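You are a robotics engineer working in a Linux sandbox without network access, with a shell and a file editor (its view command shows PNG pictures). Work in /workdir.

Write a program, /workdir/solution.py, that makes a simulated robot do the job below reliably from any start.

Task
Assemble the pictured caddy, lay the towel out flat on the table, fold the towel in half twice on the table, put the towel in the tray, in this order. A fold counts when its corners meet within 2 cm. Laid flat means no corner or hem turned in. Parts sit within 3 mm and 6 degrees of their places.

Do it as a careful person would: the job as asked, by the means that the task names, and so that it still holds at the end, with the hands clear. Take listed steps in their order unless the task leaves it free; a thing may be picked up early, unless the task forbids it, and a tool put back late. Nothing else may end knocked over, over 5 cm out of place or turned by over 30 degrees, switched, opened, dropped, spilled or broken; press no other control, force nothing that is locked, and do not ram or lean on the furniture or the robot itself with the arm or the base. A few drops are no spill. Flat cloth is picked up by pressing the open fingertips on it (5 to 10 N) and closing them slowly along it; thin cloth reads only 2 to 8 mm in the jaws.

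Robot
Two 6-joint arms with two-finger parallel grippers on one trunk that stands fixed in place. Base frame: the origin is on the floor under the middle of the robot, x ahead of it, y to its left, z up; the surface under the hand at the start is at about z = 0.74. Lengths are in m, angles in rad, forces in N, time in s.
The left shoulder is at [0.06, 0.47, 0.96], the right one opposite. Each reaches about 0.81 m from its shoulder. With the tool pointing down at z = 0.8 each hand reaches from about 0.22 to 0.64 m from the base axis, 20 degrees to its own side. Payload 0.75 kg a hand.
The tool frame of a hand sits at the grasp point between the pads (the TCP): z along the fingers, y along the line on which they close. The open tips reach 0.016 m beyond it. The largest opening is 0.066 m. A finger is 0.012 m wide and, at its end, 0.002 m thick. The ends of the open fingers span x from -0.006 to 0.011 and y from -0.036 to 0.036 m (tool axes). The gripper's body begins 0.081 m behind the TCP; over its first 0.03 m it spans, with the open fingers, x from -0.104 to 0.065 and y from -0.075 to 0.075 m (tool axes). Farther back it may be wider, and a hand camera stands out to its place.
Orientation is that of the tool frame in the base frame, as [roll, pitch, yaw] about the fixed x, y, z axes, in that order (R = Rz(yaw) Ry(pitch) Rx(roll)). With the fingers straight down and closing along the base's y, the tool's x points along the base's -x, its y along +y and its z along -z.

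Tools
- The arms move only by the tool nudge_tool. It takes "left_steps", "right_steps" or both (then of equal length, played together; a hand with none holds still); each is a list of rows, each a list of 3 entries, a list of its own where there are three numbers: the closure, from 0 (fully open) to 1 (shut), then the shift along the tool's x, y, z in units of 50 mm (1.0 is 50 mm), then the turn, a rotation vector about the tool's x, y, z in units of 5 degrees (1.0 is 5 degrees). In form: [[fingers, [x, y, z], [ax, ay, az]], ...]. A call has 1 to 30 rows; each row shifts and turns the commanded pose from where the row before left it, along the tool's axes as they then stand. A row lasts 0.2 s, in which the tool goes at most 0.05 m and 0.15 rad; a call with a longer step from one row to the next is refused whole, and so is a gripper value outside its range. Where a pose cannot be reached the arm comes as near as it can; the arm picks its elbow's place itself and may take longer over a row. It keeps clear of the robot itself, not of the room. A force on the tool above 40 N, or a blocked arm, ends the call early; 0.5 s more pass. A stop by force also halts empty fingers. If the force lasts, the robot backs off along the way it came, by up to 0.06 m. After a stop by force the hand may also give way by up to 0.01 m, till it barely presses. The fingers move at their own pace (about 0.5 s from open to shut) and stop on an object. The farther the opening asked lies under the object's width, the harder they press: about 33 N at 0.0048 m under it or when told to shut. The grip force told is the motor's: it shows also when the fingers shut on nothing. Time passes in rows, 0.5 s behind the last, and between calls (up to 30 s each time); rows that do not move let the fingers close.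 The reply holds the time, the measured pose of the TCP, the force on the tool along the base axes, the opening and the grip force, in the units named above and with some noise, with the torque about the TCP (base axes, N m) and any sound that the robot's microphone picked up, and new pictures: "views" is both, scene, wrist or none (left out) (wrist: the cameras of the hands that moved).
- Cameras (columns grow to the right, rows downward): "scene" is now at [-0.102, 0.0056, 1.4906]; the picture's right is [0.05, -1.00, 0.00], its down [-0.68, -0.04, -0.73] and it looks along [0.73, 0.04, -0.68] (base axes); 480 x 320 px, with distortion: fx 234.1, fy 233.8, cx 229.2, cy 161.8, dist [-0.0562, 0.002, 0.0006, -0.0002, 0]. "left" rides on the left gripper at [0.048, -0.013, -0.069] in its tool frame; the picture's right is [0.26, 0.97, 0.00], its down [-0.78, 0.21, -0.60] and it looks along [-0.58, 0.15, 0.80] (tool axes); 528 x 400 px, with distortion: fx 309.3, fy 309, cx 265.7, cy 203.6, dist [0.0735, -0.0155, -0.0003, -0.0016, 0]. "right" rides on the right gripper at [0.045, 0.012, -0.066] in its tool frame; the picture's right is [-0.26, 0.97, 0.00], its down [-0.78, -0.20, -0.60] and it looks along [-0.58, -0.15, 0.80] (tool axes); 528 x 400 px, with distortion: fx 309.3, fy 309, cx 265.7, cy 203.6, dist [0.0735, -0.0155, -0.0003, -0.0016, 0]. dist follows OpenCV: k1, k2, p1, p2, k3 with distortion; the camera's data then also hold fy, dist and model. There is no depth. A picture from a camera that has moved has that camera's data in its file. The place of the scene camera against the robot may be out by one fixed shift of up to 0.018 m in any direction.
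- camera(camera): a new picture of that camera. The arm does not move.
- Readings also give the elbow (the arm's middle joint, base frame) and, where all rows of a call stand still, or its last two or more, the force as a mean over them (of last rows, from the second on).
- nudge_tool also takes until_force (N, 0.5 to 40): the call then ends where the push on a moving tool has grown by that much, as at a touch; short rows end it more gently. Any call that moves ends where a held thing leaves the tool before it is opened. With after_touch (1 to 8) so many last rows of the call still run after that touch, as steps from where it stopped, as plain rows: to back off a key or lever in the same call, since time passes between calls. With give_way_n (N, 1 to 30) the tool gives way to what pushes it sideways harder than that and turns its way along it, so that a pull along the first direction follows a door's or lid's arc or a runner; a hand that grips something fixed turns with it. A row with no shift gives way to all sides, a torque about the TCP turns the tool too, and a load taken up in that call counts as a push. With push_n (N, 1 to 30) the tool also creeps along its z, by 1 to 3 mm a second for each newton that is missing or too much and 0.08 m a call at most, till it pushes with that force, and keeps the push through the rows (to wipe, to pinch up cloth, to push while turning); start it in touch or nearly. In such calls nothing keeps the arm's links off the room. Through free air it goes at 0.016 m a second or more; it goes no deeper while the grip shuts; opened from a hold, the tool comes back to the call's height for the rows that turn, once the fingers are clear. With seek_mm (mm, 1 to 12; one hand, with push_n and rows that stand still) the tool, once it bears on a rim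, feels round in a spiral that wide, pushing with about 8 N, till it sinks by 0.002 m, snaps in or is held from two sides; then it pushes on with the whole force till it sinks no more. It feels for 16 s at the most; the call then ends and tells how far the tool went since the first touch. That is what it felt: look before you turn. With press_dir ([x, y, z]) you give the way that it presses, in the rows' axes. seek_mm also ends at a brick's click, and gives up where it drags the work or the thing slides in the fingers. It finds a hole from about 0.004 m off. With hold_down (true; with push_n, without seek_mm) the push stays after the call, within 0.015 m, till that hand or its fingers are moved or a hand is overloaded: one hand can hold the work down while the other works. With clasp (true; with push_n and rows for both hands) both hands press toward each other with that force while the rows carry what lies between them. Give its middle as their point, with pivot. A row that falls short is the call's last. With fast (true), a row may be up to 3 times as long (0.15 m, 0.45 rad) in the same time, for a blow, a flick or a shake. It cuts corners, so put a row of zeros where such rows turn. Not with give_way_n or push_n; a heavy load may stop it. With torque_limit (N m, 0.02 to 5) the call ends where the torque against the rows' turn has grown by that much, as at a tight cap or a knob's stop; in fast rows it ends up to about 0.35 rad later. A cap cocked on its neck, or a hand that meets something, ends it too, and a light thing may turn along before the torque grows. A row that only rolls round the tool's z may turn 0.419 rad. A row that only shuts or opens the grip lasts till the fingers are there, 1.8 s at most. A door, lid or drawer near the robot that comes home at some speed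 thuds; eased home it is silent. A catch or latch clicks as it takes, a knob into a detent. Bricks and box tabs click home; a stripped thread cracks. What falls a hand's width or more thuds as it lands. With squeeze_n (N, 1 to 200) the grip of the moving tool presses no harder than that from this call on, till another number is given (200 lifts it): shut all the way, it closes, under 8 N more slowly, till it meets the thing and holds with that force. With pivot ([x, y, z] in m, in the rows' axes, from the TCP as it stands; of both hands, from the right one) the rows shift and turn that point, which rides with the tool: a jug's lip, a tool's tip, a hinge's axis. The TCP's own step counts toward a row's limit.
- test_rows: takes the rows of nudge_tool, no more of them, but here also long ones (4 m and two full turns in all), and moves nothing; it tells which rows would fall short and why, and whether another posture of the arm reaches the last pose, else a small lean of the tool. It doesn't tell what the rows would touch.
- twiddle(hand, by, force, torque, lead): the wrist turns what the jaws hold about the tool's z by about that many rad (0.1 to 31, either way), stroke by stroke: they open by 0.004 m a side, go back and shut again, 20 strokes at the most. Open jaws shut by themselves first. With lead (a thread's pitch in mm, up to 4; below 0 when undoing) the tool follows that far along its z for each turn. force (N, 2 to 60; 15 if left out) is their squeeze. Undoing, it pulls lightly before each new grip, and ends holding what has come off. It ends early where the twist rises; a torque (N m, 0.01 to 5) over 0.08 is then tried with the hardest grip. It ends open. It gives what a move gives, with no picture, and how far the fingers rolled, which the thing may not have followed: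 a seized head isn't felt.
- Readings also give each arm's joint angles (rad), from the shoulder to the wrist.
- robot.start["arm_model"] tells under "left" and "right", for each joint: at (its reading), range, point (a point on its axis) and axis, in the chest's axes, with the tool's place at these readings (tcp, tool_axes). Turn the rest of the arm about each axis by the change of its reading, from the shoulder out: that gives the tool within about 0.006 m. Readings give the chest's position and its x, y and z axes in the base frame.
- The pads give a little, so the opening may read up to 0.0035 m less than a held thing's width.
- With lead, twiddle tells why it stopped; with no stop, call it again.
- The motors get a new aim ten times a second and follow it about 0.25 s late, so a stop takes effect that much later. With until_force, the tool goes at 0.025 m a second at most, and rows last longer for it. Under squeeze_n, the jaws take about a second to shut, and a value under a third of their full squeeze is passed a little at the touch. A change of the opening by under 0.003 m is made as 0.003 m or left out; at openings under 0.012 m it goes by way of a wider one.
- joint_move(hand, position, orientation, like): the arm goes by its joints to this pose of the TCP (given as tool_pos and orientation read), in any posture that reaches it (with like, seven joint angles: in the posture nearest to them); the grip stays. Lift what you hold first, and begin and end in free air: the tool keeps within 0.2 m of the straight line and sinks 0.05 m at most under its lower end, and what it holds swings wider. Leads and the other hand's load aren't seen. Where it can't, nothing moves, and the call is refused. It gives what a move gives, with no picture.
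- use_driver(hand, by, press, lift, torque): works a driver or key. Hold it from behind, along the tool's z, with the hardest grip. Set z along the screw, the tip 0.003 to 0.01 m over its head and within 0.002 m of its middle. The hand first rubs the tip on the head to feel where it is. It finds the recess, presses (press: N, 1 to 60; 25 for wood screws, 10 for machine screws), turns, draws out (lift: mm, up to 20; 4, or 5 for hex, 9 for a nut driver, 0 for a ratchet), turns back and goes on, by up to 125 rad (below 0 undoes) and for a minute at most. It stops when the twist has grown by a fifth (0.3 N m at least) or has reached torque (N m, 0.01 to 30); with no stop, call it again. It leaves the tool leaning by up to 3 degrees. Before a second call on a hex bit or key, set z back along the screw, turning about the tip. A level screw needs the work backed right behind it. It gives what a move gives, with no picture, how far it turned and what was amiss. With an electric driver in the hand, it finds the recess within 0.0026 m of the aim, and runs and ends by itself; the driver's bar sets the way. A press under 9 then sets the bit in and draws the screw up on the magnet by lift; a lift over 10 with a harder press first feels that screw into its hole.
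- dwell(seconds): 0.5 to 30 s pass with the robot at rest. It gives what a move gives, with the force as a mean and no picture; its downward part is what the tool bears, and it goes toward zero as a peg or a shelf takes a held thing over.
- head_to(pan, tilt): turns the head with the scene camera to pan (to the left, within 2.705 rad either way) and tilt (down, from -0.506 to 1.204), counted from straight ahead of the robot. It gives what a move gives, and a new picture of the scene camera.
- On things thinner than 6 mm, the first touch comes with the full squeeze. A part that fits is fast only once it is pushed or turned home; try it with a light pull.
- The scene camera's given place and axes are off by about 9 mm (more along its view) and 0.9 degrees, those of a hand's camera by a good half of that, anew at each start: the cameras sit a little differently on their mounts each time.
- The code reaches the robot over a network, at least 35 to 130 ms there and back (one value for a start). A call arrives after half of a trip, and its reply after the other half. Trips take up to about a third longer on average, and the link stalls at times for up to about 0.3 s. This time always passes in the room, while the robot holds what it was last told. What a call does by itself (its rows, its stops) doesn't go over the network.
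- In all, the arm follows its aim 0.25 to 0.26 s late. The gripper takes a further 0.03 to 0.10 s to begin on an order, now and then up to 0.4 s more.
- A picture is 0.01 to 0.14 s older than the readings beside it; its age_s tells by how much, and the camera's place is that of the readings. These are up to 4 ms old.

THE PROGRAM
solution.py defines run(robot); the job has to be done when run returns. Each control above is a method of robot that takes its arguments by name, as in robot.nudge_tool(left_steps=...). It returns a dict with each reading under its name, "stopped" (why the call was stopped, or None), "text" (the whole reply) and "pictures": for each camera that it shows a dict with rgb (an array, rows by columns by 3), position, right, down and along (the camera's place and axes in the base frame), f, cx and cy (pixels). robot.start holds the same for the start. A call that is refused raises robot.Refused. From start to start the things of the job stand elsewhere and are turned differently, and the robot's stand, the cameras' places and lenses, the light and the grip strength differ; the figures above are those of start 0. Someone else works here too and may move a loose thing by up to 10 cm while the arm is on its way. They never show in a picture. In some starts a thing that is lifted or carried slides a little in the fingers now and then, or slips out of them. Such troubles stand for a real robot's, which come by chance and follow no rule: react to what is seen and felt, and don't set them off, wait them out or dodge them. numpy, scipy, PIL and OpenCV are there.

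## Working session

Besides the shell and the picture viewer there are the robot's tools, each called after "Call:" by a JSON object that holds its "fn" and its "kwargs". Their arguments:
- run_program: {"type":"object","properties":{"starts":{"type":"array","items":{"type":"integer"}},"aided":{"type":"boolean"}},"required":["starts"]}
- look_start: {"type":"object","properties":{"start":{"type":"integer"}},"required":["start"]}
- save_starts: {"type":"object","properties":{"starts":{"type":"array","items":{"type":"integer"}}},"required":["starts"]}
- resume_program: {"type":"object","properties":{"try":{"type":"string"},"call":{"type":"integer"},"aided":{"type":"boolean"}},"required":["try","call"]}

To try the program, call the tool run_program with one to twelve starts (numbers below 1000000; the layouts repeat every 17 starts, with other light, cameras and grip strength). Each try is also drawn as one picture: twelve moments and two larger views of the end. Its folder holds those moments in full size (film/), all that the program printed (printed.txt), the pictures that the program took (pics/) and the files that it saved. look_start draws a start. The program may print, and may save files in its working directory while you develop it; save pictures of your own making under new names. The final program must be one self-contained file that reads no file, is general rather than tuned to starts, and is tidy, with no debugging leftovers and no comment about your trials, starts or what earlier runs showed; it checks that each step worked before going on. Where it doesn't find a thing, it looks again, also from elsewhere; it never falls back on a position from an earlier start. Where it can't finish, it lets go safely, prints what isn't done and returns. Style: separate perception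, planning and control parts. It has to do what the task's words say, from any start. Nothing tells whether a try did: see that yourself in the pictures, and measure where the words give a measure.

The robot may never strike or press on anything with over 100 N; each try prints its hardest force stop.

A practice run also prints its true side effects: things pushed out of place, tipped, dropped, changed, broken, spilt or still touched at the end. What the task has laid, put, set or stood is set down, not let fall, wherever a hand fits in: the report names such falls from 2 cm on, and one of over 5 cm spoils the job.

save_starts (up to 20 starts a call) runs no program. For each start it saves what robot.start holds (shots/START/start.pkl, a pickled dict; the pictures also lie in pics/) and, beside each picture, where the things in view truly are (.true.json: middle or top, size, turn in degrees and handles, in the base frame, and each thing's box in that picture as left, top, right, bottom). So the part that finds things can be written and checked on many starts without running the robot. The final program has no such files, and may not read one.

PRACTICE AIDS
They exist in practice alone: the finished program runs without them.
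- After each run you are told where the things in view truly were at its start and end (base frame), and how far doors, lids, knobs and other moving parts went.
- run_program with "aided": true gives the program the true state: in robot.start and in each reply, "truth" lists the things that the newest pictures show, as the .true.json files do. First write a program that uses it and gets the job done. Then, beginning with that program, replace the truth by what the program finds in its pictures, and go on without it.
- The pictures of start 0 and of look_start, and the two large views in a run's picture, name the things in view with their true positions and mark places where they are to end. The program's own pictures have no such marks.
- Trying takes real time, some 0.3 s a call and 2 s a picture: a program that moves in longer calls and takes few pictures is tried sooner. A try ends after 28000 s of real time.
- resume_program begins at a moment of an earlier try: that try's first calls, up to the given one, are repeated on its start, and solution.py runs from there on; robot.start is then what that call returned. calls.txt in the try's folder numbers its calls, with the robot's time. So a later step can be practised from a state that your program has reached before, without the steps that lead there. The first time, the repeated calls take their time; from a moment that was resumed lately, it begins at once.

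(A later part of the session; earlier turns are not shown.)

```bash
cd /workdir; cat src/00_head.py src/10_geometry.py src/30_planning.py
```

```text
"""Assemble the sink caddy, lay the towel flat, fold it twice and put it in the tray.

The program has five parts: geometry, perception, planning, control and the task itself.
All poses are 4 x 4 matrices in the base frame; lengths are in m, angles in rad.
"""
import collections
import contextlib
import itertools

import cv2
import numpy as np
from scipy.ndimage import gaussian_filter1d, minimum_filter1d
from scipy.spatial.transform import Rotation

TABLE = 0.74        # height of the table top
FINGER_TIP = 0.016  # from the TCP to the ends of the fingers
OPENING = 0.066     # largest opening of a gripper
UP = np.array([0.0, 0.0, 1.0])


class Failure(Exception):
    """A step of the job did not work."""


class Stopped(Failure):
    """A move ended early."""
# ======================================================================================
# Geometry: poses and the kinematics of the arms
# ======================================================================================

def unit(vector):
    vector = np.asarray(vector, float)
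    return vector / np.maximum(np.linalg.norm(vector, axis=-1, keepdims=True), 1e-12)


def length(vector):
    return float(np.linalg.norm(vector))


def wrap(angle, period=2 * np.pi):
    return (angle + period / 2) % period - period / 2


def heading(angle):
    return np.array([np.cos(angle), np.sin(angle), 0.0])


def bearing(vector):
    return float(np.arctan2(vector[1], vector[0]))


def point(xy, z):
    return np.array([xy[0], xy[1], z], float)


def rot_y(angle):
    c, s = np.cos(angle), np.sin(angle)
    return np.array([[c, 0, s], [0, 1, 0], [-s, 0, c]])


def rot_z(angle):
    c, s = np.cos(angle), np.sin(angle)
    return np.array([[c, -s, 0], [s, c, 0], [0, 0, 1]])


def turn(vector):
    return cv2.Rodrigues(np.array(vector, float))[0]


def turn_vector(rotation):
    return cv2.Rodrigues(np.ascontiguousarray(rotation))[0].ravel()


def pose(rotation=np.eye(3), position=(0, 0, 0)):
    matrix = np.eye(4)
    matrix[:3, :3], matrix[:3, 3] = rotation, position
    return matrix


def small_pose(values):
    """The pose for a rotation vector followed by a shift."""
    return pose(turn(values[:3]), values[3:])


def inverse(frame):
    return pose(frame[:3, :3].T, -frame[:3, :3].T @ frame[:3, 3])


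def apply(frame, points):
    return np.asarray(points, float) @ frame[:3, :3].T + frame[:3, 3]


def shifted(frame, shift):
    return pose(frame[:3, :3], frame[:3, 3] + shift)


def separation(a, b):
    """Distance and angle between two poses."""
    return length(a[:3, 3] - b[:3, 3]), length(turn_vector(a[:3, :3].T @ b[:3, :3]))


def blend(a, b, share):
    rotation = a[:3, :3] @ turn(share * turn_vector(a[:3, :3].T @ b[:3, :3]))
    return pose(rotation, a[:3, 3] + share * (b[:3, 3] - a[:3, 3]))


def pointing_down(yaw, lean=0.0, toward=0.0):
    """Tool rotation with the fingers down, closing across the heading `yaw`; the fingers are
    then tipped by `lean` to point toward the heading `toward`."""
    return turn(lean * heading(toward - np.pi / 2)) @ rot_z(yaw) @ np.diag([-1.0, 1.0, -1.0])


UPPER_ARM = np.array([0.06, 0.0, 0.3])
FOREARM = 0.3
WRIST_TO_TCP = 0.1997
JOINT_LOW = np.array([-3.0, -1.78, 0.06, -2.95, -1.78, -2.98])
JOINT_HIGH = np.array([3.0, 1.19, 3.07, 2.95, 2.16, 2.98])
FULL_STRETCH = 0.602  # longest distance from shoulder to wrist that is used


def links(joints):
    """Rotations of the upper arm, forearm and tool; places of the elbow, wrist and TCP."""
    upper = rot_z(joints[0]) @ rot_y(joints[1])
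    fore = upper @ rot_y(joints[2])
    tool = fore @ rot_z(joints[3]) @ rot_y(joints[4]) @ rot_z(joints[5])
    elbow = upper @ UPPER_ARM
    wrist = elbow + FOREARM * fore[:, 2]
    return (upper, fore, tool), (elbow, wrist, wrist + WRIST_TO_TCP * tool[:, 2])


def forward(joints):
    """The tool's pose, seen from the shoulder."""
    rotations, places = links(joints)
    return pose(rotations[2], places[2])


def backward(tool, near=None, stretch=FULL_STRETCH):
    """Joint angles for a tool pose seen from the shoulder, or None if it is too far."""
    wrist = tool[:3, 3] - WRIST_TO_TCP * tool[:3, 2]
    span, upper = length(wrist), length(UPPER_ARM)
    if not 0.12 < span < stretch:
        return None
    waist, slope = bearing(wrist), np.arccos(wrist[2] / span)
    shoulder = (slope - np.arccos((upper**2 + span**2 - FOREARM**2) / (2 * upper * span))
                - np.arctan2(UPPER_ARM[0], UPPER_ARM[2]))
    fore = slope + np.arccos((FOREARM**2 + span**2 - upper**2) / (2 * FOREARM * span))
    m = (rot_z(waist) @ rot_y(fore)).T @ tool[:3, :3]
    joints = np.array([waist, shoulder, fore - shoulder, np.arctan2(m[1, 2], m[0, 2]),
                       np.arccos(np.clip(m[2, 2], -1, 1)), np.arctan2(m[2, 1], -m[2, 0])])
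    if near is None:
        return joints
    flipped = joints * [1, 1, 1, 1, -1, 1] + [0, 0, 0, np.pi, 0, np.pi]
    return near + min((wrap(q - near) for q in (joints, flipped)), key=length)


def joint_axes(joints):
    """Each joint's axis and a point on it, seen from the shoulder."""
    (upper, fore, tool), (elbow, wrist, _) = links(joints)
    axes = [UP, upper[:, 1], upper[:, 1], fore[:, 2], (fore @ rot_z(joints[3]))[:, 1], tool[:, 2]]
    return np.array(axes), np.array([np.zeros(3), np.zeros(3), elbow, wrist, wrist, wrist])


class Unknown:
    """Some numbers that are estimated from pictures, expected within `spread` of zero."""

    def __init__(self, *spread):
        self.spread = np.array(spread, float)
        self.value = np.zeros(len(spread))


class ArmModel:
    """Where an arm's tool and camera truly are for given readings of its joints."""

    def __init__(self, side):
        self.shoulder = pose(position=(0.06, 0.47 if side == "left" else -0.47, 0.96))
        self.offsets = Unknown(0.01, 0.04, 0.04, 0.08, 0.05, 0.05)
        self.stand = Unknown(0.02, 0.02, 0.02, 0.006, 0.006, 0.012)
        self.mount = Unknown(0.01, 0.01, 0.008, 0.006, 0.006, 0.012)
        self.unknowns = [self.offsets, self.stand, self.mount]
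        self.floor = lambda places: TABLE + 0.04  # the heights above which the gripper's body has to stay

    def base(self):
        return self.shoulder @ small_pose(self.stand.value)

    def tool(self, joints):
        return self.base() @ forward(joints + self.offsets.value)

    def solve(self, tool, near=None):
        """Joint readings that bring the tool to this pose, or None if there are none."""
        offsets = self.offsets.value
        joints = backward(inverse(self.base()) @ tool, None if near is None else near + offsets)
        if joints is None:
            return None
        joints = joints - offsets
        usable = ((joints > JOINT_LOW) & (joints < JOINT_HIGH)).all()
        return joints if usable and length(links(joints)[1][1]) < FULL_STRETCH else None
# ======================================================================================
# Planning: postures from which to look and to grasp
# ======================================================================================

def resting_posture(side):
    """Folded back over the arm's own stand, out of the scene camera's view of the work."""
    return np.array([0.45 if side == "left" else -0.6, -0.75, 1.85, 0.0, 1.75, 0.0])


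def gaze(eye_in_tool, eye, target, roll):
    """A tool pose whose camera stands at `eye` and shows the target in the part of its picture
    that the fingers leave free. With roll 0 the fingers close across the base's x axis."""
    sight = unit(eye_in_tool[:3, :3] @ [0.0, -0.33, 1.0])
    start = pointing_down(roll)
    wanted = unit(np.asarray(target) - eye)
    axis = np.cross(start @ sight, wanted)
    rotation = turn(unit(axis) * np.arctan2(length(axis), start @ sight @ wanted)) @ start
    return pose(rotation, eye - rotation @ eye_in_tool[:3, 3])


def comfortable(joints):
    """Whether a posture exists and keeps the wrist away from its singular and end positions."""
    return joints is not None and joints[4] > 0.3 and abs(joints[3]) < 1.5 and abs(joints[5]) < 2.7


def survey_postures(model, eye_in_tool, targets, low, high, count):
    """Postures, as different as can be, that look at the targets from within a box."""
    random = np.random.default_rng(0)
    found = []
    for attempt in range(1500):
        which = attempt % len(targets)
        eye = random.uniform(low, high)
        sight = targets[which] - eye
        tool = gaze(eye_in_tool, eye, targets[which], random.uniform(-2.4, 2.4))
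        joints = model.solve(tool)
        steep = -sight[2] > 0.6 * length(sight)
        if comfortable(joints) and abs(joints[5]) < 1.7 and steep and tool[2, 2] < -0.5:
            found.append((which, joints))
    chosen = []
    for turn_number in range(count):
        options = [q for which, q in found if which == turn_number % len(targets)] or [q for _, q in found]
        if not options:
            raise Failure("no posture from which to look")
        weights = np.array([1.5, 1.5, 1.5, 1.0, 1.0, 0.6])
        chosen.append(max(options, key=lambda q: min((length((q - c) * weights) for c in chosen), default=0)))
    return chosen


def shortest_tour(start, postures):
    """The postures in an order that always goes on to the nearest."""
    postures, tour = list(postures), [start]
    while postures:
        tour.append(postures.pop(int(np.argmin([length(q - tour[-1]) for q in postures]))))
    return tour[1:]


FINGER_ENDS = np.array([[-0.003, 0, FINGER_TIP], [0.009, 0, FINGER_TIP]])
HOUSING = np.array([[x, y, z] for x in (-0.104, 0.065) for y in (-0.075, 0.075) for z in (-0.081, -0.111)])


def fingertips(tool):
    """The place between the fingertips, at the height of their lowest end."""
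    ends = apply(tool, FINGER_ENDS)
    return point(ends.mean(0), ends[:, 2].min())


def clears(model, tool):
    """Whether the gripper's body stays above what stands on the table."""
    corners = apply(tool, HOUSING)
    return (corners[:, 2] > model.floor(corners)).all()


def stretch(joints):
    return length(links(joints)[1][1])


def upright_yaw(tool):
    """The yaw that the tool has once its fingers are swung straight down."""
    axis = np.cross(tool[:3, 2], -UP)
    return bearing(-turn(unit(axis) * np.arctan2(length(axis), -tool[2, 2])) @ tool[:3, 0])


def pinch_pose(model, options, z=TABLE, tilt=0.0, sweep=0.0, like=None, least_lean=-0.75):
    """The easiest pose with the fingertips on the level z, for one of the options (cost, place,
    heading from the outer to the inner finger). `tilt` lowers the outer finger, `sweep` is
    the way that the hand goes as it shuts; the yaw stays within a quarter turn of `like`."""
    found = []
    for cost, place, axis in options:
        for yaw, lean in itertools.product((axis + np.pi / 2, axis - np.pi / 2), np.arange(least_lean, 0.96, 0.05)):
            if like is not None and abs(wrap(yaw - like)) > np.pi / 2:
                continue
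            tool = standing(point(place, z), turn(-tilt * heading(axis + np.pi / 2)) @ pointing_down(yaw, lean, yaw))
            joints = model.solve(tool)
            if comfortable(joints) and clears(model, tool) and all(
                    comfortable(model.solve(shifted(tool, shift))) for shift in (0.04 * UP, sweep * heading(axis))):
                found.append((cost + abs(lean) + 0.15 * abs(joints[5]) + 12 * max(0, stretch(joints) - 0.57), tool))
    if not found:
        raise Failure("a place on the towel is out of reach")
    return min(found, key=lambda entry: entry[0])[1]


def standing(place, rotation):
    """The tool pose that has the fingertips at a place."""
    return pose(rotation, place - fingertips(pose(rotation)))


def backed_off(model, tool, distance):
    """A posture from which the hand's camera sees the place of the fingertips of a pose."""
    for back in (distance, 0.75 * distance, 0.5 * distance):
        joints = model.solve(tool @ pose(position=(back / 3, 0, -back)))
        if comfortable(joints):
            return joints
    return model.solve(shifted(tool, 0.04 * UP))


def swerves(axis, widest):
    """Headings round a wanted one, each with a cost that grows with its distance from it."""
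    return [(2 * abs(swerve), axis + swerve) for swerve in widest * np.linspace(-1, 1, 9)]


def reaching(model, place, rotation, near=None, relaxed=0.585):
    """A posture with the fingertips at a place, for which the tool leans outward from the given
    rotation no more than it takes to keep the wrist within `relaxed` of the shoulder. Near the
    table the hand also turns its slim side down."""
    outward, posture = bearing(place - model.shoulder[:3, 3]), None
    spare = np.clip(wrap(outward - upright_yaw(pose(rotation))), -0.6, 0.6)
    for lean in np.arange(0, 1.9, 0.02):
        tools = (standing(place, turn(lean * heading(outward - np.pi / 2)) @ rot_z(share * spare) @ rotation)
                 for share in np.linspace(0, 1, 7))
        tool = next((tool for tool in tools if clears(model, tool)), None)
        joints = None if tool is None else model.solve(tool, near)
        if joints is not None and joints[4] > 0.2:
            posture = joints
            if stretch(joints) < relaxed:
                break
    return posture
```

```bash
cd /workdir; cat src/40_control.py src/50_task.py
```

```text
# ======================================================================================
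# Control: moving the soft arms exactly, gripping, taking pictures
# ======================================================================================

ROW_TIME = 0.2
FRICTION = np.array([3.3, 17.0, 9.0, 3.5, 4.3, 4.5]) * 1e-3    # how far each joint trails its command
COMPLIANCE = np.array([2.1, 2.4, 1.1, 3.5, 3.5, 3.5]) * 1e-3   # rad that a joint gives per N m


def sag(joints, force):
    """How far the joints give under the arm's weight and a force on the tool."""
    axes, pivots = joint_axes(joints)
    (_, _, tool), (elbow, wrist, tcp) = links(joints)
    loads = [(elbow / 2, -11.0 * UP, 2), ((elbow + wrist) / 2, -12.4 * UP, 3),
             (wrist + 0.08 * tool[:, 2], -11.0 * UP, 6), (tcp, force, 6)]
    torques = np.zeros(6)
    for place, load, carried_by in loads:
        torques[:carried_by] += (np.cross(place - pivots, load) * axes).sum(1)[:carried_by]
    return COMPLIANCE * torques


class Motion:
    """A planned run of one arm: for each row the joint angles, opening and force of pressing."""

    def __init__(self, arm):
        self.arm = arm
        self.steps = [(arm.joints, arm.opening, arm.press)]

    @property
    def tool(self):
        return self.arm.model.tool(self.steps[-1][0])

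    def add(self, path, opening=None, press=None):
        _, old_opening, old_press = self.steps[-1]
        opening = old_opening if opening is None else opening
        press = old_press if press is None else press
        for share, joints in zip(np.linspace(0, 1, len(path) + 1)[1:], path):
            self.steps.append((joints, old_opening + share * (opening - old_opening),
                               old_press + share * (press - old_press)))
        return self

    def rows_to(self, target, speed):
        distance, angle = separation(self.tool, target)
        return max(1, int(np.ceil(max(distance / speed, angle / 0.6) / ROW_TIME)))

    def line(self, target, speed=0.15, rows=None, **changes):
        """Goes on to a pose along a straight line."""
        start, path = self.tool, [self.steps[-1][0]]
        rows = rows or self.rows_to(target, speed)
        for share in np.linspace(0, 1, rows + 1)[1:]:
            joints = self.arm.model.solve(blend(start, target, share), path[-1])
            if joints is None:
                raise Failure(f"the {self.arm.side} arm cannot reach {target[:3, 3].round(2)}")
            path.append(joints)
        return self.add(path[1:], **changes)

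    def shift(self, shift, speed=0.15, **options):
        return self.line(shifted(self.tool, shift), speed, **options)

    def swing(self, joints, speed=0.2, **changes):
        """Goes on to a posture by turning all joints evenly."""
        start = self.steps[-1][0]
        tools = [forward(q) for q in np.linspace(start, joints, 9)]
        distance, angle = np.sum([separation(a, b) for a, b in zip(tools, tools[1:])], 0)
        rows = int(np.ceil(max(distance / speed, angle / 0.6, np.abs(joints - start).max() / 0.9, 0.01) / ROW_TIME))
        return self.add(np.linspace(start, joints, rows + 1)[1:], **changes)

    def reach(self, place, rotation, near=None, **options):
        joints = reaching(self.arm.model, place, rotation, near, **options)
        if joints is None:
            raise Failure(f"the {self.arm.side} arm cannot reach {place.round(2)}")
        return joints

    def turn_to(self, place, rotation):
        """The angle through which the tool turns on its way to a place."""
        return separation(self.tool, self.arm.model.tool(self.reach(place, rotation)))[1]

    def carry(self, place, rows, rotation):
        """Takes the fingertips straight to a place and the tool as near to a rotation as it gets there."""
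        start, end, path = self.tool, self.arm.model.tool(self.reach(place, rotation)), [self.steps[-1][0]]
        for share in np.linspace(0, 1, rows + 1)[1:]:
            between = fingertips(start) + share * (place - fingertips(start))
            path.append(self.reach(between, blend(start, end, share)[:3, :3], path[-1], relaxed=FULL_STRETCH))
        return self.add(path[1:])

    def goto(self, tool, speed=0.25, **changes):
        """Swings to the posture for a pose."""
        joints = self.arm.model.solve(tool)
        if joints is None:
            raise Failure(f"the {self.arm.side} arm cannot reach {tool[:3, 3].round(2)}")
        return self.swing(joints, speed, **changes)

    def wait(self, rows, **changes):
        return self.add([self.steps[-1][0]] * rows, **changes)

    def commands(self):
        """Poses to command, which lead the planned ones by the joints' friction and sag."""
        commands = []
        for (before, _, _), (joints, opening, press) in zip(self.steps, self.steps[1:]):
            loaded = sag(joints, press * UP)
            effort = joints - before + np.clip(sag(joints, 0 * UP) - loaded, -5e-4, 5e-4)
            lead = FRICTION * np.clip(effort / 5e-4, -1, 1)
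            commands.append((self.arm.model.shoulder @ forward(joints + lead - loaded), opening))
        return commands


class Arm:
    """One arm with its gripper and camera."""

    def __init__(self, rig, side):
        self.rig, self.side = rig, side
        self.model = ArmModel(side)
        self.camera = Camera(rig.reading["pictures"][side], self.model, self.joints, self.width)
        self.opening, self.press = OPENING, 0.0
        self.command = None

    def read(self, name):
        return np.array(self.rig.reading[f"{self.side}_{name}"], float)

    @property
    def joints(self):
        stated = pose(Rotation.from_euler("xyz", self.read("orientation")).as_matrix(), self.read("tool_pos"))
        angles = self.read("joint angles")[[0, 1, 3, 4, 5, 6]]
        if self.side == "left":
            angles *= [-1, 1, 1, -1, 1, -1]
        exact = backward(inverse(self.model.shoulder) @ stated, angles, 0.605)
        return angles if exact is None or np.abs(exact - angles).max() > 0.05 else exact

    @property
    def tool(self):
        return self.model.tool(self.joints)

    @property
    def width(self):
        return float(self.read("grip_width"))

    @property
    def tips(self):
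        return fingertips(self.tool)

    @property
    def holds(self):
        return self.opening == 0 and self.width > 0.001

    def plan(self):
        return Motion(self)

    def take_over(self):
        """Makes the commanded pose known by commanding the pose at which the arm stands."""
        joints = self.joints
        self.command = self.model.shoulder @ forward(joints - sag(joints, 0 * UP))
        angles = Rotation.from_matrix(self.command[:3, :3]).as_euler("xyz")
        self.rig.call("joint_move", hand=self.side, position=self.command[:3, 3].tolist(),
                      orientation=angles.tolist(), like=self.read("joint angles").tolist())

    def row(self, command, opening):
        step = inverse(self.command) @ command
        rotation = turn_vector(step[:3, :3])
        self.command = self.command @ pose(turn(rotation), step[:3, 3])
        return [float(np.clip(1 - opening / OPENING, 0, 1)), (step[:3, 3] / 0.05).tolist(),
                (rotation / np.radians(5)).tolist()]

    def settle(self, target, tolerance=0.0007):
        """Corrects what is left of the way to a pose."""
        for _ in range(3):
            distance, angle = separation(self.tool, target)
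            if distance < tolerance and angle < 15 * tolerance:
                return
            self.rig.play(self.plan().line(target, 0.05))

    def view(self, picture):
        return View(self.camera, picture, self.joints, self.width)

    def look(self):
        return self.view(self.rig.call("camera", camera=self.side)["pictures"][self.side])


class Rig:
    """The robot: both arms and the scene camera."""

    def __init__(self, robot):
        self.robot = robot
        self.reading = dict(robot.start)
        self.camera = Camera(self.reading["pictures"]["scene"])
        self.left, self.right = Arm(self, "left"), Arm(self, "right")

    def call(self, tool, **arguments):
        try:
            reply = getattr(self.robot, tool)(**arguments)
        except self.robot.Refused as refusal:
            raise Failure(f"{tool} was refused: {refusal}") from refusal
        self.reading.update(reply)
        return reply

    def look(self):
        return View(self.camera, self.call("camera", camera="scene")["pictures"]["scene"])

    def aim_head(self):
        self.camera = Camera(self.call("head_to", pan=0.0, tilt=0.85)["pictures"]["scene"])

    def grip(self, arms, opening, rows, **options):
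        """Opens or shuts the fingers evenly over some rows, while the arms keep still."""
        steps = {}
        for arm in arms:
            openings = np.linspace(max(arm.opening, arm.width), opening, rows + 1)[1:].clip(0, OPENING)
            steps[f"{arm.side}_steps"] = [[1 - float(each) / OPENING, [0, 0, 0], [0, 0, 0]] for each in openings]
            arm.opening = opening
        if self.call("nudge_tool", **steps, **options)["stopped"]:
            self.call("nudge_tool", **{side: own[-1:] for side, own in steps.items()}, **options)
            for arm in arms:
                arm.command, arm.press = None, 0.0

    def play(self, *motions, look=False, **options):
        """Runs the motions of one or both arms together; with `look`, returns their views."""
        count = max(len(motion.steps) for motion in motions)
        tracks = []
        for motion in motions:
            if motion.arm.command is None:
                motion.arm.take_over()
            commands = motion.wait(count + 1 - len(motion.steps)).commands()
            tracks.append(commands[:-1] + commands[-2:-1] * 2 + commands[-1:])
        rows = {motion.arm: [] for motion in motions}
        for aims in zip(*tracks):
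            starts = [arm.command for arm in rows]
            gaps = np.array([separation(start, aim) for start, (aim, _) in zip(starts, aims)])
            parts = max(1, int(np.ceil((gaps / [0.049, 0.147]).max() / (3 if options.get("fast") else 1))))
            for part in range(1, parts + 1):
                for arm, start, (aim, opening) in zip(rows, starts, aims):
                    rows[arm].append(arm.row(blend(start, aim, part / parts), opening))
        for motion in motions:
            _, motion.arm.opening, motion.arm.press = motion.steps[-1]
        total = len(rows[motions[0].arm])
        for first in range(0, total, 30):
            steps = {f"{arm.side}_steps": own[first:first + 30] for arm, own in rows.items()}
            if look and first + 30 >= total:
                options["views"] = "wrist"
            reply = self.call("nudge_tool", **steps, **options)
            if reply["stopped"]:
                for arm in rows:
                    arm.command, arm.press = None, 0.0
                raise Stopped(f"a move was stopped: {reply['stopped']}")
        return [arm.view(reply["pictures"][arm.side]) for arm in rows] if look else None
# ======================================================================================
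# The task: getting to know the robot and the table
# ======================================================================================

class Workplace:
    """What is known about the table, and the means to learn it."""

    def __init__(self, rig):
        self.rig = rig
        self.tray = self.near_edge = self.left_edge = self.leaflet = None
        rig.left.model.floor = rig.right.model.floor = self.floor

    def rest(self, *arms, **changes):
        away = [arm for arm in arms if np.abs(arm.joints - resting_posture(arm.side)).max() > 0.1]
        if away:
            self.rig.play(*[arm.plan().swing(resting_posture(arm.side), 0.3, **changes) for arm in away])

    def bare(self, places, margin=0.004):
        """Whether these places lie on the table, and by a margin beside the tray."""
        points = np.concatenate([places[..., :2], np.full((*places.shape[:-1], 1), TABLE)], -1)
        near, left, tray = (apply(inverse(body.pose()), points) for body in (self.near_edge, self.left_edge, self.tray))
        beside = (np.abs(tray[..., :2]) > TRAY_SIZE[:2] / 2 + margin).any(-1)
        return (near[..., 0] < -0.004) & (left[..., 0] < -0.004) & beside

    def floor(self, places):
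        """The heights that are safely above the table and the tray."""
        over_tray = (np.abs(apply(inverse(self.tray.pose()), places)[..., :2]) < TRAY_SIZE[:2] / 2 + 0.05).all(-1)
        return TABLE + (TRAY_SIZE[2] + 0.004 if over_tray.any() else 0.012)

    def survey(self, arm, targets, low, high, count):
        postures = survey_postures(arm.model, arm.camera.pose(), targets, low, high, count)
        views = [self.rig.play(arm.plan().swing(q), look=True)[0] for q in shortest_tour(arm.joints, postures)]
        self.rest(arm)
        return views

    def calibrate(self):
        """Learns the errors of both arms and all cameras from pictures of the fingers, the tray
        and the table's edges."""
        rig, fingers = self.rig, []
        rig.aim_head()
        for arm in (rig.left, rig.right):
            view = arm.look()
            fingers += [Finger(view, 1), Finger(view, -1)]
            fit([view], fingers[-2:], [40, 30, 20, 12, 6, 4, 3], calibrate=[arm.model.mount])
        self.rest(rig.left, rig.right)
        overview = rig.look()
        tray = spot_tray([overview])
        near, left = spot_table_edges([overview])
        middle, corner = tray.place, np.array([near.place[0] + 0.05, left.place[1] - 0.05, TABLE])
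        views = self.survey(rig.left, [middle + [0, 0.03, 0], corner, middle + [-0.08, 0.08, 0]],
                            (0.22, middle[1] + 0.05, 0.99), (0.6, 0.45, 1.2), 9)
        views += self.survey(rig.right, [middle, middle + [-0.08, -0.25, 0], middle + [-0.05, -0.12, 0]],
                             (0.25, middle[1] - 0.45, 0.99), (0.6, middle[1] + 0.05, 1.2), 9)
        models = rig.left.model, rig.right.model
        unknowns = [unknown for model in models for unknown in model.unknowns]
        fit(views, [tray], [48, 40, 28], calibrate=[u for model in models for u in (model.offsets, model.stand)])
        fit(views, [tray] + fingers, [18, 10, 6], calibrate=unknowns)
        near, left = spot_table_edges(views)
        fit(views, [tray, near, left] + fingers, [14, 9, 6, 4, 3, 2, 2], calibrate=unknowns)
        landmarks = [body.fixed() for body in (tray, near, left)]
        scan([overview], landmarks, rig.camera.mount, 20)
        fit([overview], landmarks, [3, 2, 2], calibrate=[rig.camera.mount])
        self.tray, self.near_edge, self.left_edge = tray, near, left
        self.leaflet = spot_leaflet(overview)
        return views
```

```bash
cd /workdir; cat src/34_grasps.py src/52_caddy.py
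```

```text
# ======================================================================================
# Planning: how to hold, carry and set down the parts of the caddy
# ======================================================================================

# A part's pose in the tool frame, the height on it at which it is gripped, its width there, and
# how far the fingers open to take it and to let it go.
Hold = collections.namedtuple("Hold", "cost frame height width opening")


class Part:
    """A part of the caddy. Its `seat` is given in the caddy's frame, and lies `sunk` below the
    rim round it. Each of its `grips` is a height on it and its width there."""

    def __init__(self, name, shape, seat, sunk, grips, is_round=False, is_tight=False):
        self.name, self.shape, self.seat, self.sunk = name, shape, pose(position=seat), sunk
        self.grips, self.is_round, self.is_tight = grips, is_round, is_tight

    def twins(self, frame):
        """The poses in which the part looks as it does at this one."""
        return [frame @ pose(rot_z(spin)) for spin in np.linspace(0, 2 * np.pi, 24 if self.is_round else 2, endpoint=False)]

    def holds(self):
        """The ways to hold it, cheapest first. The hand's camera sees more of a part that leans away from it."""
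        pitches = np.arange(-2.2, 2.21, 0.1) if self.is_round else np.arange(-0.5, 0.51, 0.1)
        holds = []
        for (height, width), pitch, (spare, cost) in itertools.product(self.grips, pitches, ((0.022, 0.0), (0.011, 0.3))):
            rotation = rot_y(-pitch) @ pointing_down(0.0)
            frame = pose(rotation, [0.003, 0, FINGER_TIP - GRIP_DEPTH] - height * rotation[:, 2])
            holds.append(Hold(cost + abs(pitch) * (1.0 if pitch > 0 else 2.0), frame, height, width, min(OPENING, width + spare)))
        return sorted(holds, key=lambda hold: hold.cost)

    def way_in(self, goal, outward):
        """The part's poses on its way into its seat. Into a tight one it comes down tipped and a
        little short, slides outward till its low corner meets the rim, and is levelled there."""
        above, home = (self.sunk + 0.005) * UP, shifted(goal, -0.001 * UP)
        if not self.is_tight:
            return [shifted(goal, above), home]
        way = max((goal[:3, :3] @ unit([x, y, 0]) for x in (1, -1) for y in (1, -1)), key=outward.dot)
        corner = max(apply(goal, self.shape.points * [1, 1, 0]), key=way.dot)
        tip = turn(0.17 * np.cross(UP, way))
        tipped, low = pose(tip, corner - tip @ corner) @ goal, 0.0025 * UP
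        return [shifted(tipped, shift) for shift in (above - 0.0045 * way, low - 0.0045 * way, low + 0.003 * way)] + [
            shifted(home, 0.002 * way)]

    def misplacement(self, frame):
        """How far the part, at a pose in the caddy's frame, lies beside and above its seat, and how much it is turned."""
        frame = inverse(self.seat) @ frame
        offset = apply(frame, self.shape.middle) - self.shape.middle
        spin = 0.0 if self.is_round else wrap(bearing(frame[:3, 0]), np.pi)
        return length(offset[:2]), abs(offset[2]), np.hypot(np.arccos(min(1, frame[2, 2])), spin)


GRIP_DEPTH = 0.008  # how far the fingertips reach past the place at which they grip
PARTS = [Part("soap grid", GRID, (WELL_X, 0, CADDY_FLOOR), CADDY_TOP - CADDY_FLOOR, [(0.019, 0.056)], is_tight=True),
         Part("cup", CUP, (RING_X, 0, CADDY_FLOOR), CADDY_TOP - CADDY_FLOOR, [(0.038, 0.052)], is_round=True, is_tight=True),
         Part("soap", SOAP, (WELL_X, 0, CADDY_FLOOR + 0.02), 0.0, [(0.018, 0.044)]),
         Part("brush", BRUSH, (RING_X, 0, CADDY_FLOOR + 0.0037), 0.047, [(0.07, 0.026), (0.026, 0.038)], is_round=True)]
FACES = np.array([np.cos(rise) * heading(way) + np.sin(rise) * UP
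                  for rise in (0, 0.47) for way in np.arange(16) * np.pi / 8] + [UP, -UP])


def gripper_points(opening):
    """Points all over the gripper, in the tool frame."""
    fingers = [[x, side * (opening / 2 + y), FINGER_TIP - up] for side in (1, -1)
               for up in (0, 0.008, 0.017, 0.028, 0.04, 0.055, 0.075)
               for x in np.linspace(-0.003 - 0.35 * up, 0.01 + 0.2 * up, 3) for y in (0, 0.003 + 0.42 * up)]
    body = itertools.product(np.linspace(-0.104, 0.065, 7), np.linspace(-0.075, 0.075, 6), [-0.081])
    wrist = [circle(0.06, z)[::4] for z in (-0.15, -0.2)]
    return np.vstack([fingers, list(body), HOUSING, *wrist])


class Room:
    """The free space over the table and between some bodies."""

    def __init__(self, model, bodies):
        self.model, self.blocks = model, []
        for body in bodies:
            frame = body.pose()
            normals = FACES @ frame[:3, :3].T
            for solid in body.shape.solids:
                self.blocks.append((normals, (filled(solid) @ FACES.T).max(0) + normals @ frame[:3, 3]))

    def clearance(self, points):
        gaps = [(points @ normals.T - limits).max(1).min() for normals, limits in self.blocks]
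        return min(points[:, 2].min() - TABLE, *gaps)

    def effort(self, tool, points):
        """How awkward it is to bring the gripper to a pose; infinite if it can't be done."""
        if abs(tool[2, 1]) > 0.35 or tool[2, 2] > -0.3:
            return np.inf
        joints = self.model.solve(tool)
        if not comfortable(joints) or self.model.solve(shifted(tool, 0.03 * UP)) is None:
            return np.inf
        clearance = min(self.clearance(apply(tool, points - [0, 0, back])) for back in (0, 0.025))
        if clearance < 0.002:
            return np.inf
        return (0.1 * abs(joints[5]) + 0.2 * abs(joints[3]) + 1.5 * abs(tool[2, 1]) + 15 * max(0, stretch(joints) - 0.57)
                + 100 * max(0, 0.007 - clearance))

    def easiest(self, frames, hold):
        """The least effort for holding a part at one of some poses, and that pose."""
        points, to_tool = np.vstack([gripper_points(hold.opening), gripper_points(hold.width)]), inverse(hold.frame)
        return min(((self.effort(frame @ to_tool, points), frame) for frame in frames), key=lambda entry: entry[0])

    def transfer(self, part, start, goal):
        """The easiest way to take a part from one pose to another: the hold, and the twins of the two
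        poses that go with it. None if there is no way. A block is righted by the fingers as they shut."""
        rolls = [0] if part.is_round else [0, -0.07, 0.07, -0.15, 0.15, -0.3, 0.3]
        pivot = pose(position=part.grips[0][0] * UP)
        starts = [twin @ pivot @ pose(turn([roll, 0, 0])) @ inverse(pivot) for twin in part.twins(start) for roll in rolls]
        least, best = np.inf, None
        for hold in part.holds():
            if hold.cost < least:
                taking, taken = self.easiest(starts, hold)
                setting, put = self.easiest(part.twins(goal), hold) if hold.cost + taking < least else (np.inf, None)
                if hold.cost + taking + setting < least:
                    least, best = hold.cost + taking + setting, (hold, taken, put)
        return best

    def stopover(self, part, start, goal, spots):
        """A transfer that lays a part down at one of some spots, from where it can go on to its goal."""
        tilts = [np.pi / 2 + 0.1 * (part.shape is BRUSH)] if part.is_round else [0.0]
        for spot, tilt, yaw in itertools.product(spots, tilts, np.pi + np.array([0, 1, -1, 2, -2, 3, -3]) * np.pi / 6):
            frame = lying(part.shape, spot, rot_z(yaw) @ rot_y(tilt), TABLE)
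            if self.clearance(apply(frame, part.shape.points) + 0.03 * UP) > 0.025 and self.transfer(part, frame, goal):
                if plan := self.transfer(part, start, frame):
                    return plan
        raise Failure(f"the {part.name} is out of reach")

    def raised(self, joints, points, level):
        """A posture above this one in which the points on the tool are no lower than a level."""
        tool = self.model.tool(joints)
        rise = max(0.0, level - apply(tool, points)[:, 2].min())
        inward = unit((self.model.shoulder - tool)[:3, 3] * [1, 1, 0])
        for drawn_in in np.arange(0, 0.06, 0.005):
            if (lifted := self.model.solve(shifted(tool, rise * UP + drawn_in * inward), joints)) is not None:
                return lifted
        raise Failure("the hand cannot be raised")

    def route(self, start, end, points):
        """Two postures, straight above the given ones, between which the arm can swing freely."""
        for level in TABLE + np.arange(0.03, 0.2, 0.01):
            ends = [self.raised(joints, points, level) for joints in (start, end)]
            if all(self.clearance(apply(self.model.tool(joints), points)) > 0.012 for joints in np.linspace(*ends, 20)):
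                break
        return ends
# ======================================================================================
# The task: the caddy
# ======================================================================================

TRACKED = (1e-5, 1e-5, 0.05, 0.004, 0.004, 0.0005)    # how far a thing may lie from where it was last seen
STANDING = (1e-5, 1e-5, 0.03, 0.003, 0.003, 0.0005)   # the same for the caddy
RELEASED = (0.06, 0.06, 0.04, 0.003, 0.003, 0.002)    # for a part that was let go
IN_HAND = (0.04, 0.08, 0.03, 0.003, 0.001, 0.002)     # and for a part between the fingers
CLEAR = 0.07  # the least clarity of a body that is truly there


class Assembly:
    """Puts the parts into the caddy with the right hand. The parts that sit are the caddy's cargo,
    the others have bodies of their own."""

    def __init__(self, place):
        self.place, self.rig, self.arm = place, place.rig, place.rig.right
        self.caddy = self.fixtures = self.load = self.taken_at = None
        self.bodies, self.tries, self.misses = {}, collections.Counter(), {}

    def others(self, without=None):
        return [body for body in [*self.caddy.group(), *self.fixtures, *self.bodies.values()] if body is not without]

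    def room(self, without=None):
        return Room(self.arm.model, self.others(without))

    def survey(self, swerve=0.0):
        """Finds the caddy and all parts, from above."""
        self.place.rest(self.arm, opening=OPENING)
        overview, middle = self.rig.look(), np.array([0.52, self.place.tray.place[1] - 0.28])
        views = [overview]
        for x, side in ((0.35, 1), (0.49, 1), (0.63, 1), (0.63, -1), (0.49, -1), (0.35, -1)):
            target = np.array([x, middle[1] + 0.04 * side, TABLE])
            tool = gaze(self.arm.camera.pose(), target + [-0.1 - 0.3 * (x - 0.35), 0.08 * side, 0.29], target, swerve)
            views += self.rig.play(self.arm.plan().goto(tool), look=True)
        self.fixtures = [self.place.tray, self.place.leaflet]
        finder = PartFinder(views, self.fixtures, self.place.bare, middle)
        self.fixtures.append(finder.board())
        self.caddy = finder.caddy(self.caddy)
        finder.hints = [Body(part.shape, self.caddy.pose() @ part.seat) for part in self.tries]
        searches = zip((PARTS[1], PARTS[2], PARTS[0], PARTS[3]), (finder.cup, finder.soap, finder.grid, finder.brush))
        self.bodies = {part: find() for part, find in searches if part.shape not in self.caddy.cargo}

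    def go(self, tool, opening=None, look=False):
        """Takes the hand, with its load, over the things on the table to a pose."""
        arm = self.arm
        points = gripper_points(max(arm.width, opening or 0))
        if self.load:
            points = np.vstack([points, apply(self.load.pose(), filled(self.load.shape.points))])
        joints = arm.model.solve(tool)
        if joints is None:
            raise Failure("a place by the caddy is out of reach")
        up, over = self.room().route(arm.joints, joints, points)
        motion = arm.plan().line(arm.model.tool(up), 0.1).swing(over, opening=opening).line(tool, 0.1)
        return self.rig.play(motion, look=look)

    def behind(self, tool):
        for back in (0.07, 0.055, 0.04):
            if comfortable(self.arm.model.solve(moved := tool @ pose(position=(back / 4, 0, -back)))):
                return moved
        return shifted(tool, 0.03 * UP)

    def track(self, part, views, spread):
        """Brings the pose of a part up to date."""
        body = self.bodies[part]
        body = self.bodies[part] = refine(views, body, self.others(body), 40, spread)
        if body.clarity < CLEAR:
            raise Failure(f"the {part.name} is not where it was expected")
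        return body

    def pick_up(self, part, hold, frame):
        arm, before = self.arm, self.bodies[part].pose()
        views = self.go(self.behind(frame @ inverse(hold.frame)), hold.opening, look=True)
        change = self.track(part, views, TRACKED).pose() @ inverse(before)
        rotation, grip = change[:3, :3] @ frame[:3, :3], hold.height * UP
        if part.is_round and before[2, 2] > 0.9:
            rotation = frame[:3, :3]
        tool = pose(rotation, apply(change @ before, grip) - rotation @ grip) @ inverse(hold.frame)
        self.rig.play(arm.plan().line(tool @ pose(position=(0, 0, -0.03)), 0.1).line(tool, 0.05))
        arm.settle(tool, 0.0015)
        self.rig.grip([arm], 0.0, 4)
        self.load, self.taken_at = Body(part.shape, hold.frame, held=True), arm.tool
        del self.bodies[part]
        self.rig.play(arm.plan().shift(0.02 * UP, 0.06))
        if abs(arm.width + 0.0015 - hold.width) > 0.005:
            raise Failure(f"the {part.name} was not caught")

    def check_load(self, part, views):
        """Measures how the part lies in the fingers."""
        for widening in (1, 2.5):
            load = refine(views, self.load, [], 60, widening * np.array(IN_HAND))
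            if load.clarity > max(CLEAR, 0.7 * self.load.clarity):
                self.load = load
                return
        raise Failure(f"the {part.name} has slipped in the fingers")

    def tool_for(self, part, frame):
        """The tool pose, near the present one, that has the load at a twin of a pose."""
        spin = bearing((inverse(frame) @ self.arm.tool @ self.load.pose())[:3, 0])
        spin = spin if part.is_round else np.round(spin / np.pi) * np.pi
        return frame @ pose(rot_z(spin)) @ inverse(self.load.pose())

    def beside(self, tool):
        """A pose next to this one, from which the hand's camera sees the caddy past the load."""
        camera = tool @ self.arm.camera.pose()
        toward = self.caddy.middle - camera[:3, 3]
        sights = [camera[:3, :3] @ [across, -0.42, 1.0] for across in (0.55, -0.6, 0.3)]
        poses = [shifted(tool, toward - sight * toward[2] / sight[2]) for sight in sights]
        return next((moved for moved in poses if comfortable(self.arm.model.solve(moved))), tool)

    def insert(self, part, goal):
        """Sets the load into its seat."""
        arm = self.arm
        top = max(apply(body.pose(), body.shape.points)[:, 2].max() for body in self.caddy.group())
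        hover = shifted(goal, (max(top + 0.02, TABLE + 0.08) - goal[2, 3]) * UP) @ inverse(self.load.pose())
        views = self.go(self.beside(hover), look=True)
        self.check_load(part, views)
        seen = refine(views, self.caddy, [self.load, *self.bodies.values()], 25, STANDING)
        if seen.clarity < CLEAR or length(seen.middle - self.caddy.middle) > 0.006:
            raise Failure("the caddy is not where it was seen")
        above, *frames = part.way_in(shifted(goal, -self.misses.get(part, 0 * UP)), (goal - arm.model.shoulder)[:3, 3])
        tool = self.tool_for(part, above)
        views = self.rig.play(arm.plan().line(shifted(tool, (arm.tool - tool)[2, 3] * UP), 0.1).line(tool, 0.05), look=True)
        self.check_load(part, views)
        arm.settle(self.tool_for(part, above), 0.0008)
        motion = arm.plan()
        for frame in frames:
            tool = self.tool_for(part, frame)
            motion.line(tool, rows=max(3, motion.rows_to(tool, 0.03))).wait(1)
        self.rig.play(motion)
        arm.settle(tool, 0.0015)
        if arm.tool[2, 3] - tool[2, 3] > 0.005:
            raise Failure(f"the {part.name} does not go into its seat")

    def set_down(self, tool):
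        self.go(shifted(tool, 0.015 * UP))
        self.rig.play(self.arm.plan().line(tool, 0.03))

    def set_free(self, part, hold):
        """Opens the fingers, backs off and looks."""
        arm, tool = self.arm, self.arm.tool
        self.bodies[part], self.load = Body(part.shape, tool @ self.load.pose()), None
        self.rig.grip([arm], hold.opening, 4)
        motion = arm.plan().line(tool @ pose(position=(0, 0, -0.03)), 0.06).line(self.behind(tool), 0.1)
        return self.rig.play(motion, look=True)

    def look_round(self, middle):
        """Close views of a place from three sides."""
        arm = self.arm
        postures = survey_postures(arm.model, arm.camera.pose(), [middle], point(middle - [0.1, 0.12, 0], TABLE + 0.21),
                                   point(middle + [0.12, 0.12, 0], TABLE + 0.23), 3)
        return [self.go(arm.model.tool(joints), OPENING, look=True)[0] for joints in shortest_tour(arm.joints, postures)]

    def inspect(self, part):
        """Measures how a part has come to rest in the caddy, and counts it as cargo if it sits well.
        Where no rim guides it, the next try allows for this one's miss."""
        views, meant = self.look_round(self.caddy.middle + 0.02 * UP), self.bodies[part].middle
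        for _ in range(2):
            body = self.track(part, views, RELEASED)
            self.caddy = refine(views, self.caddy, self.bodies.values(), 25, STANDING)
        frame = inverse(self.caddy.pose()) @ body.pose()
        beside, above, angle = part.misplacement(frame)
        if beside < (0.0032 if part.is_tight else min(0.0027, 0.0015 + 0.0003 * self.tries[part])) and above < 0.003 and angle < 0.06:
            self.caddy.cargo[part.shape] = frame
            del self.bodies[part]
        elif not part.is_tight:
            self.misses[part] = np.clip(body.middle - meant, -0.002, 0.002) * [1, 1, 0]

    def move(self, part):
        """Takes a part to its seat, or to a place from where it can be taken there."""
        body, goal = self.bodies[part], self.caddy.pose() @ part.seat
        if min(body.clarity, self.caddy.clarity) < CLEAR:
            raise Failure(f"the {part.name} or the caddy was not found")
        room = self.room(body)
        direct = room.transfer(part, body.pose(), goal)
        spots = [body.middle[:2] * [0, 1] + [x, y] for y in np.arange(0, -0.3, -0.04) for x in (0.5, 0.44)]
        hold, start, end = direct or room.stopover(part, body.pose(), goal, spots)
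        self.pick_up(part, hold, start)
        if direct:
            self.tries[part] += 1
            self.insert(part, end)
            self.set_free(part, hold)
            self.inspect(part)
        else:
            self.check_load(part, self.go(shifted(end @ inverse(hold.frame), 0.03 * UP), look=True))
            self.set_down(self.tool_for(part, end))
            views = self.set_free(part, hold)
            self.track(part, views + self.look_round(self.bodies[part].middle), Body.FREE)

    def put_back(self):
        """Sets whatever the hand holds down where it was taken, and raises the hand."""
        arm = self.arm
        with contextlib.suppress(Failure):
            if self.load and arm.width > 0.01:
                self.set_down(self.taken_at)
        self.load = None
        self.rig.grip([arm], min(OPENING, arm.width + 0.015), 4)
        raised = Room(arm.model, []).raised(arm.joints, gripper_points(OPENING), TABLE + 0.12)
        self.rig.play(arm.plan().line(arm.model.tool(raised), 0.1))

    def assemble(self):
        self.survey()
        for part in PARTS:
            for attempt in range(7):
                if part.shape in self.caddy.cargo:
                    break
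                try:
                    self.move(part)
                except Failure as failure:
                    report(failure)
                    self.put_back()
                    self.survey(0.5 * (-1)**attempt)
            if part.shape not in self.caddy.cargo:
                raise Failure(f"the {part.name} could not be put in its place")
        self.put_back()
        self.place.rest(self.arm, opening=OPENING)
```

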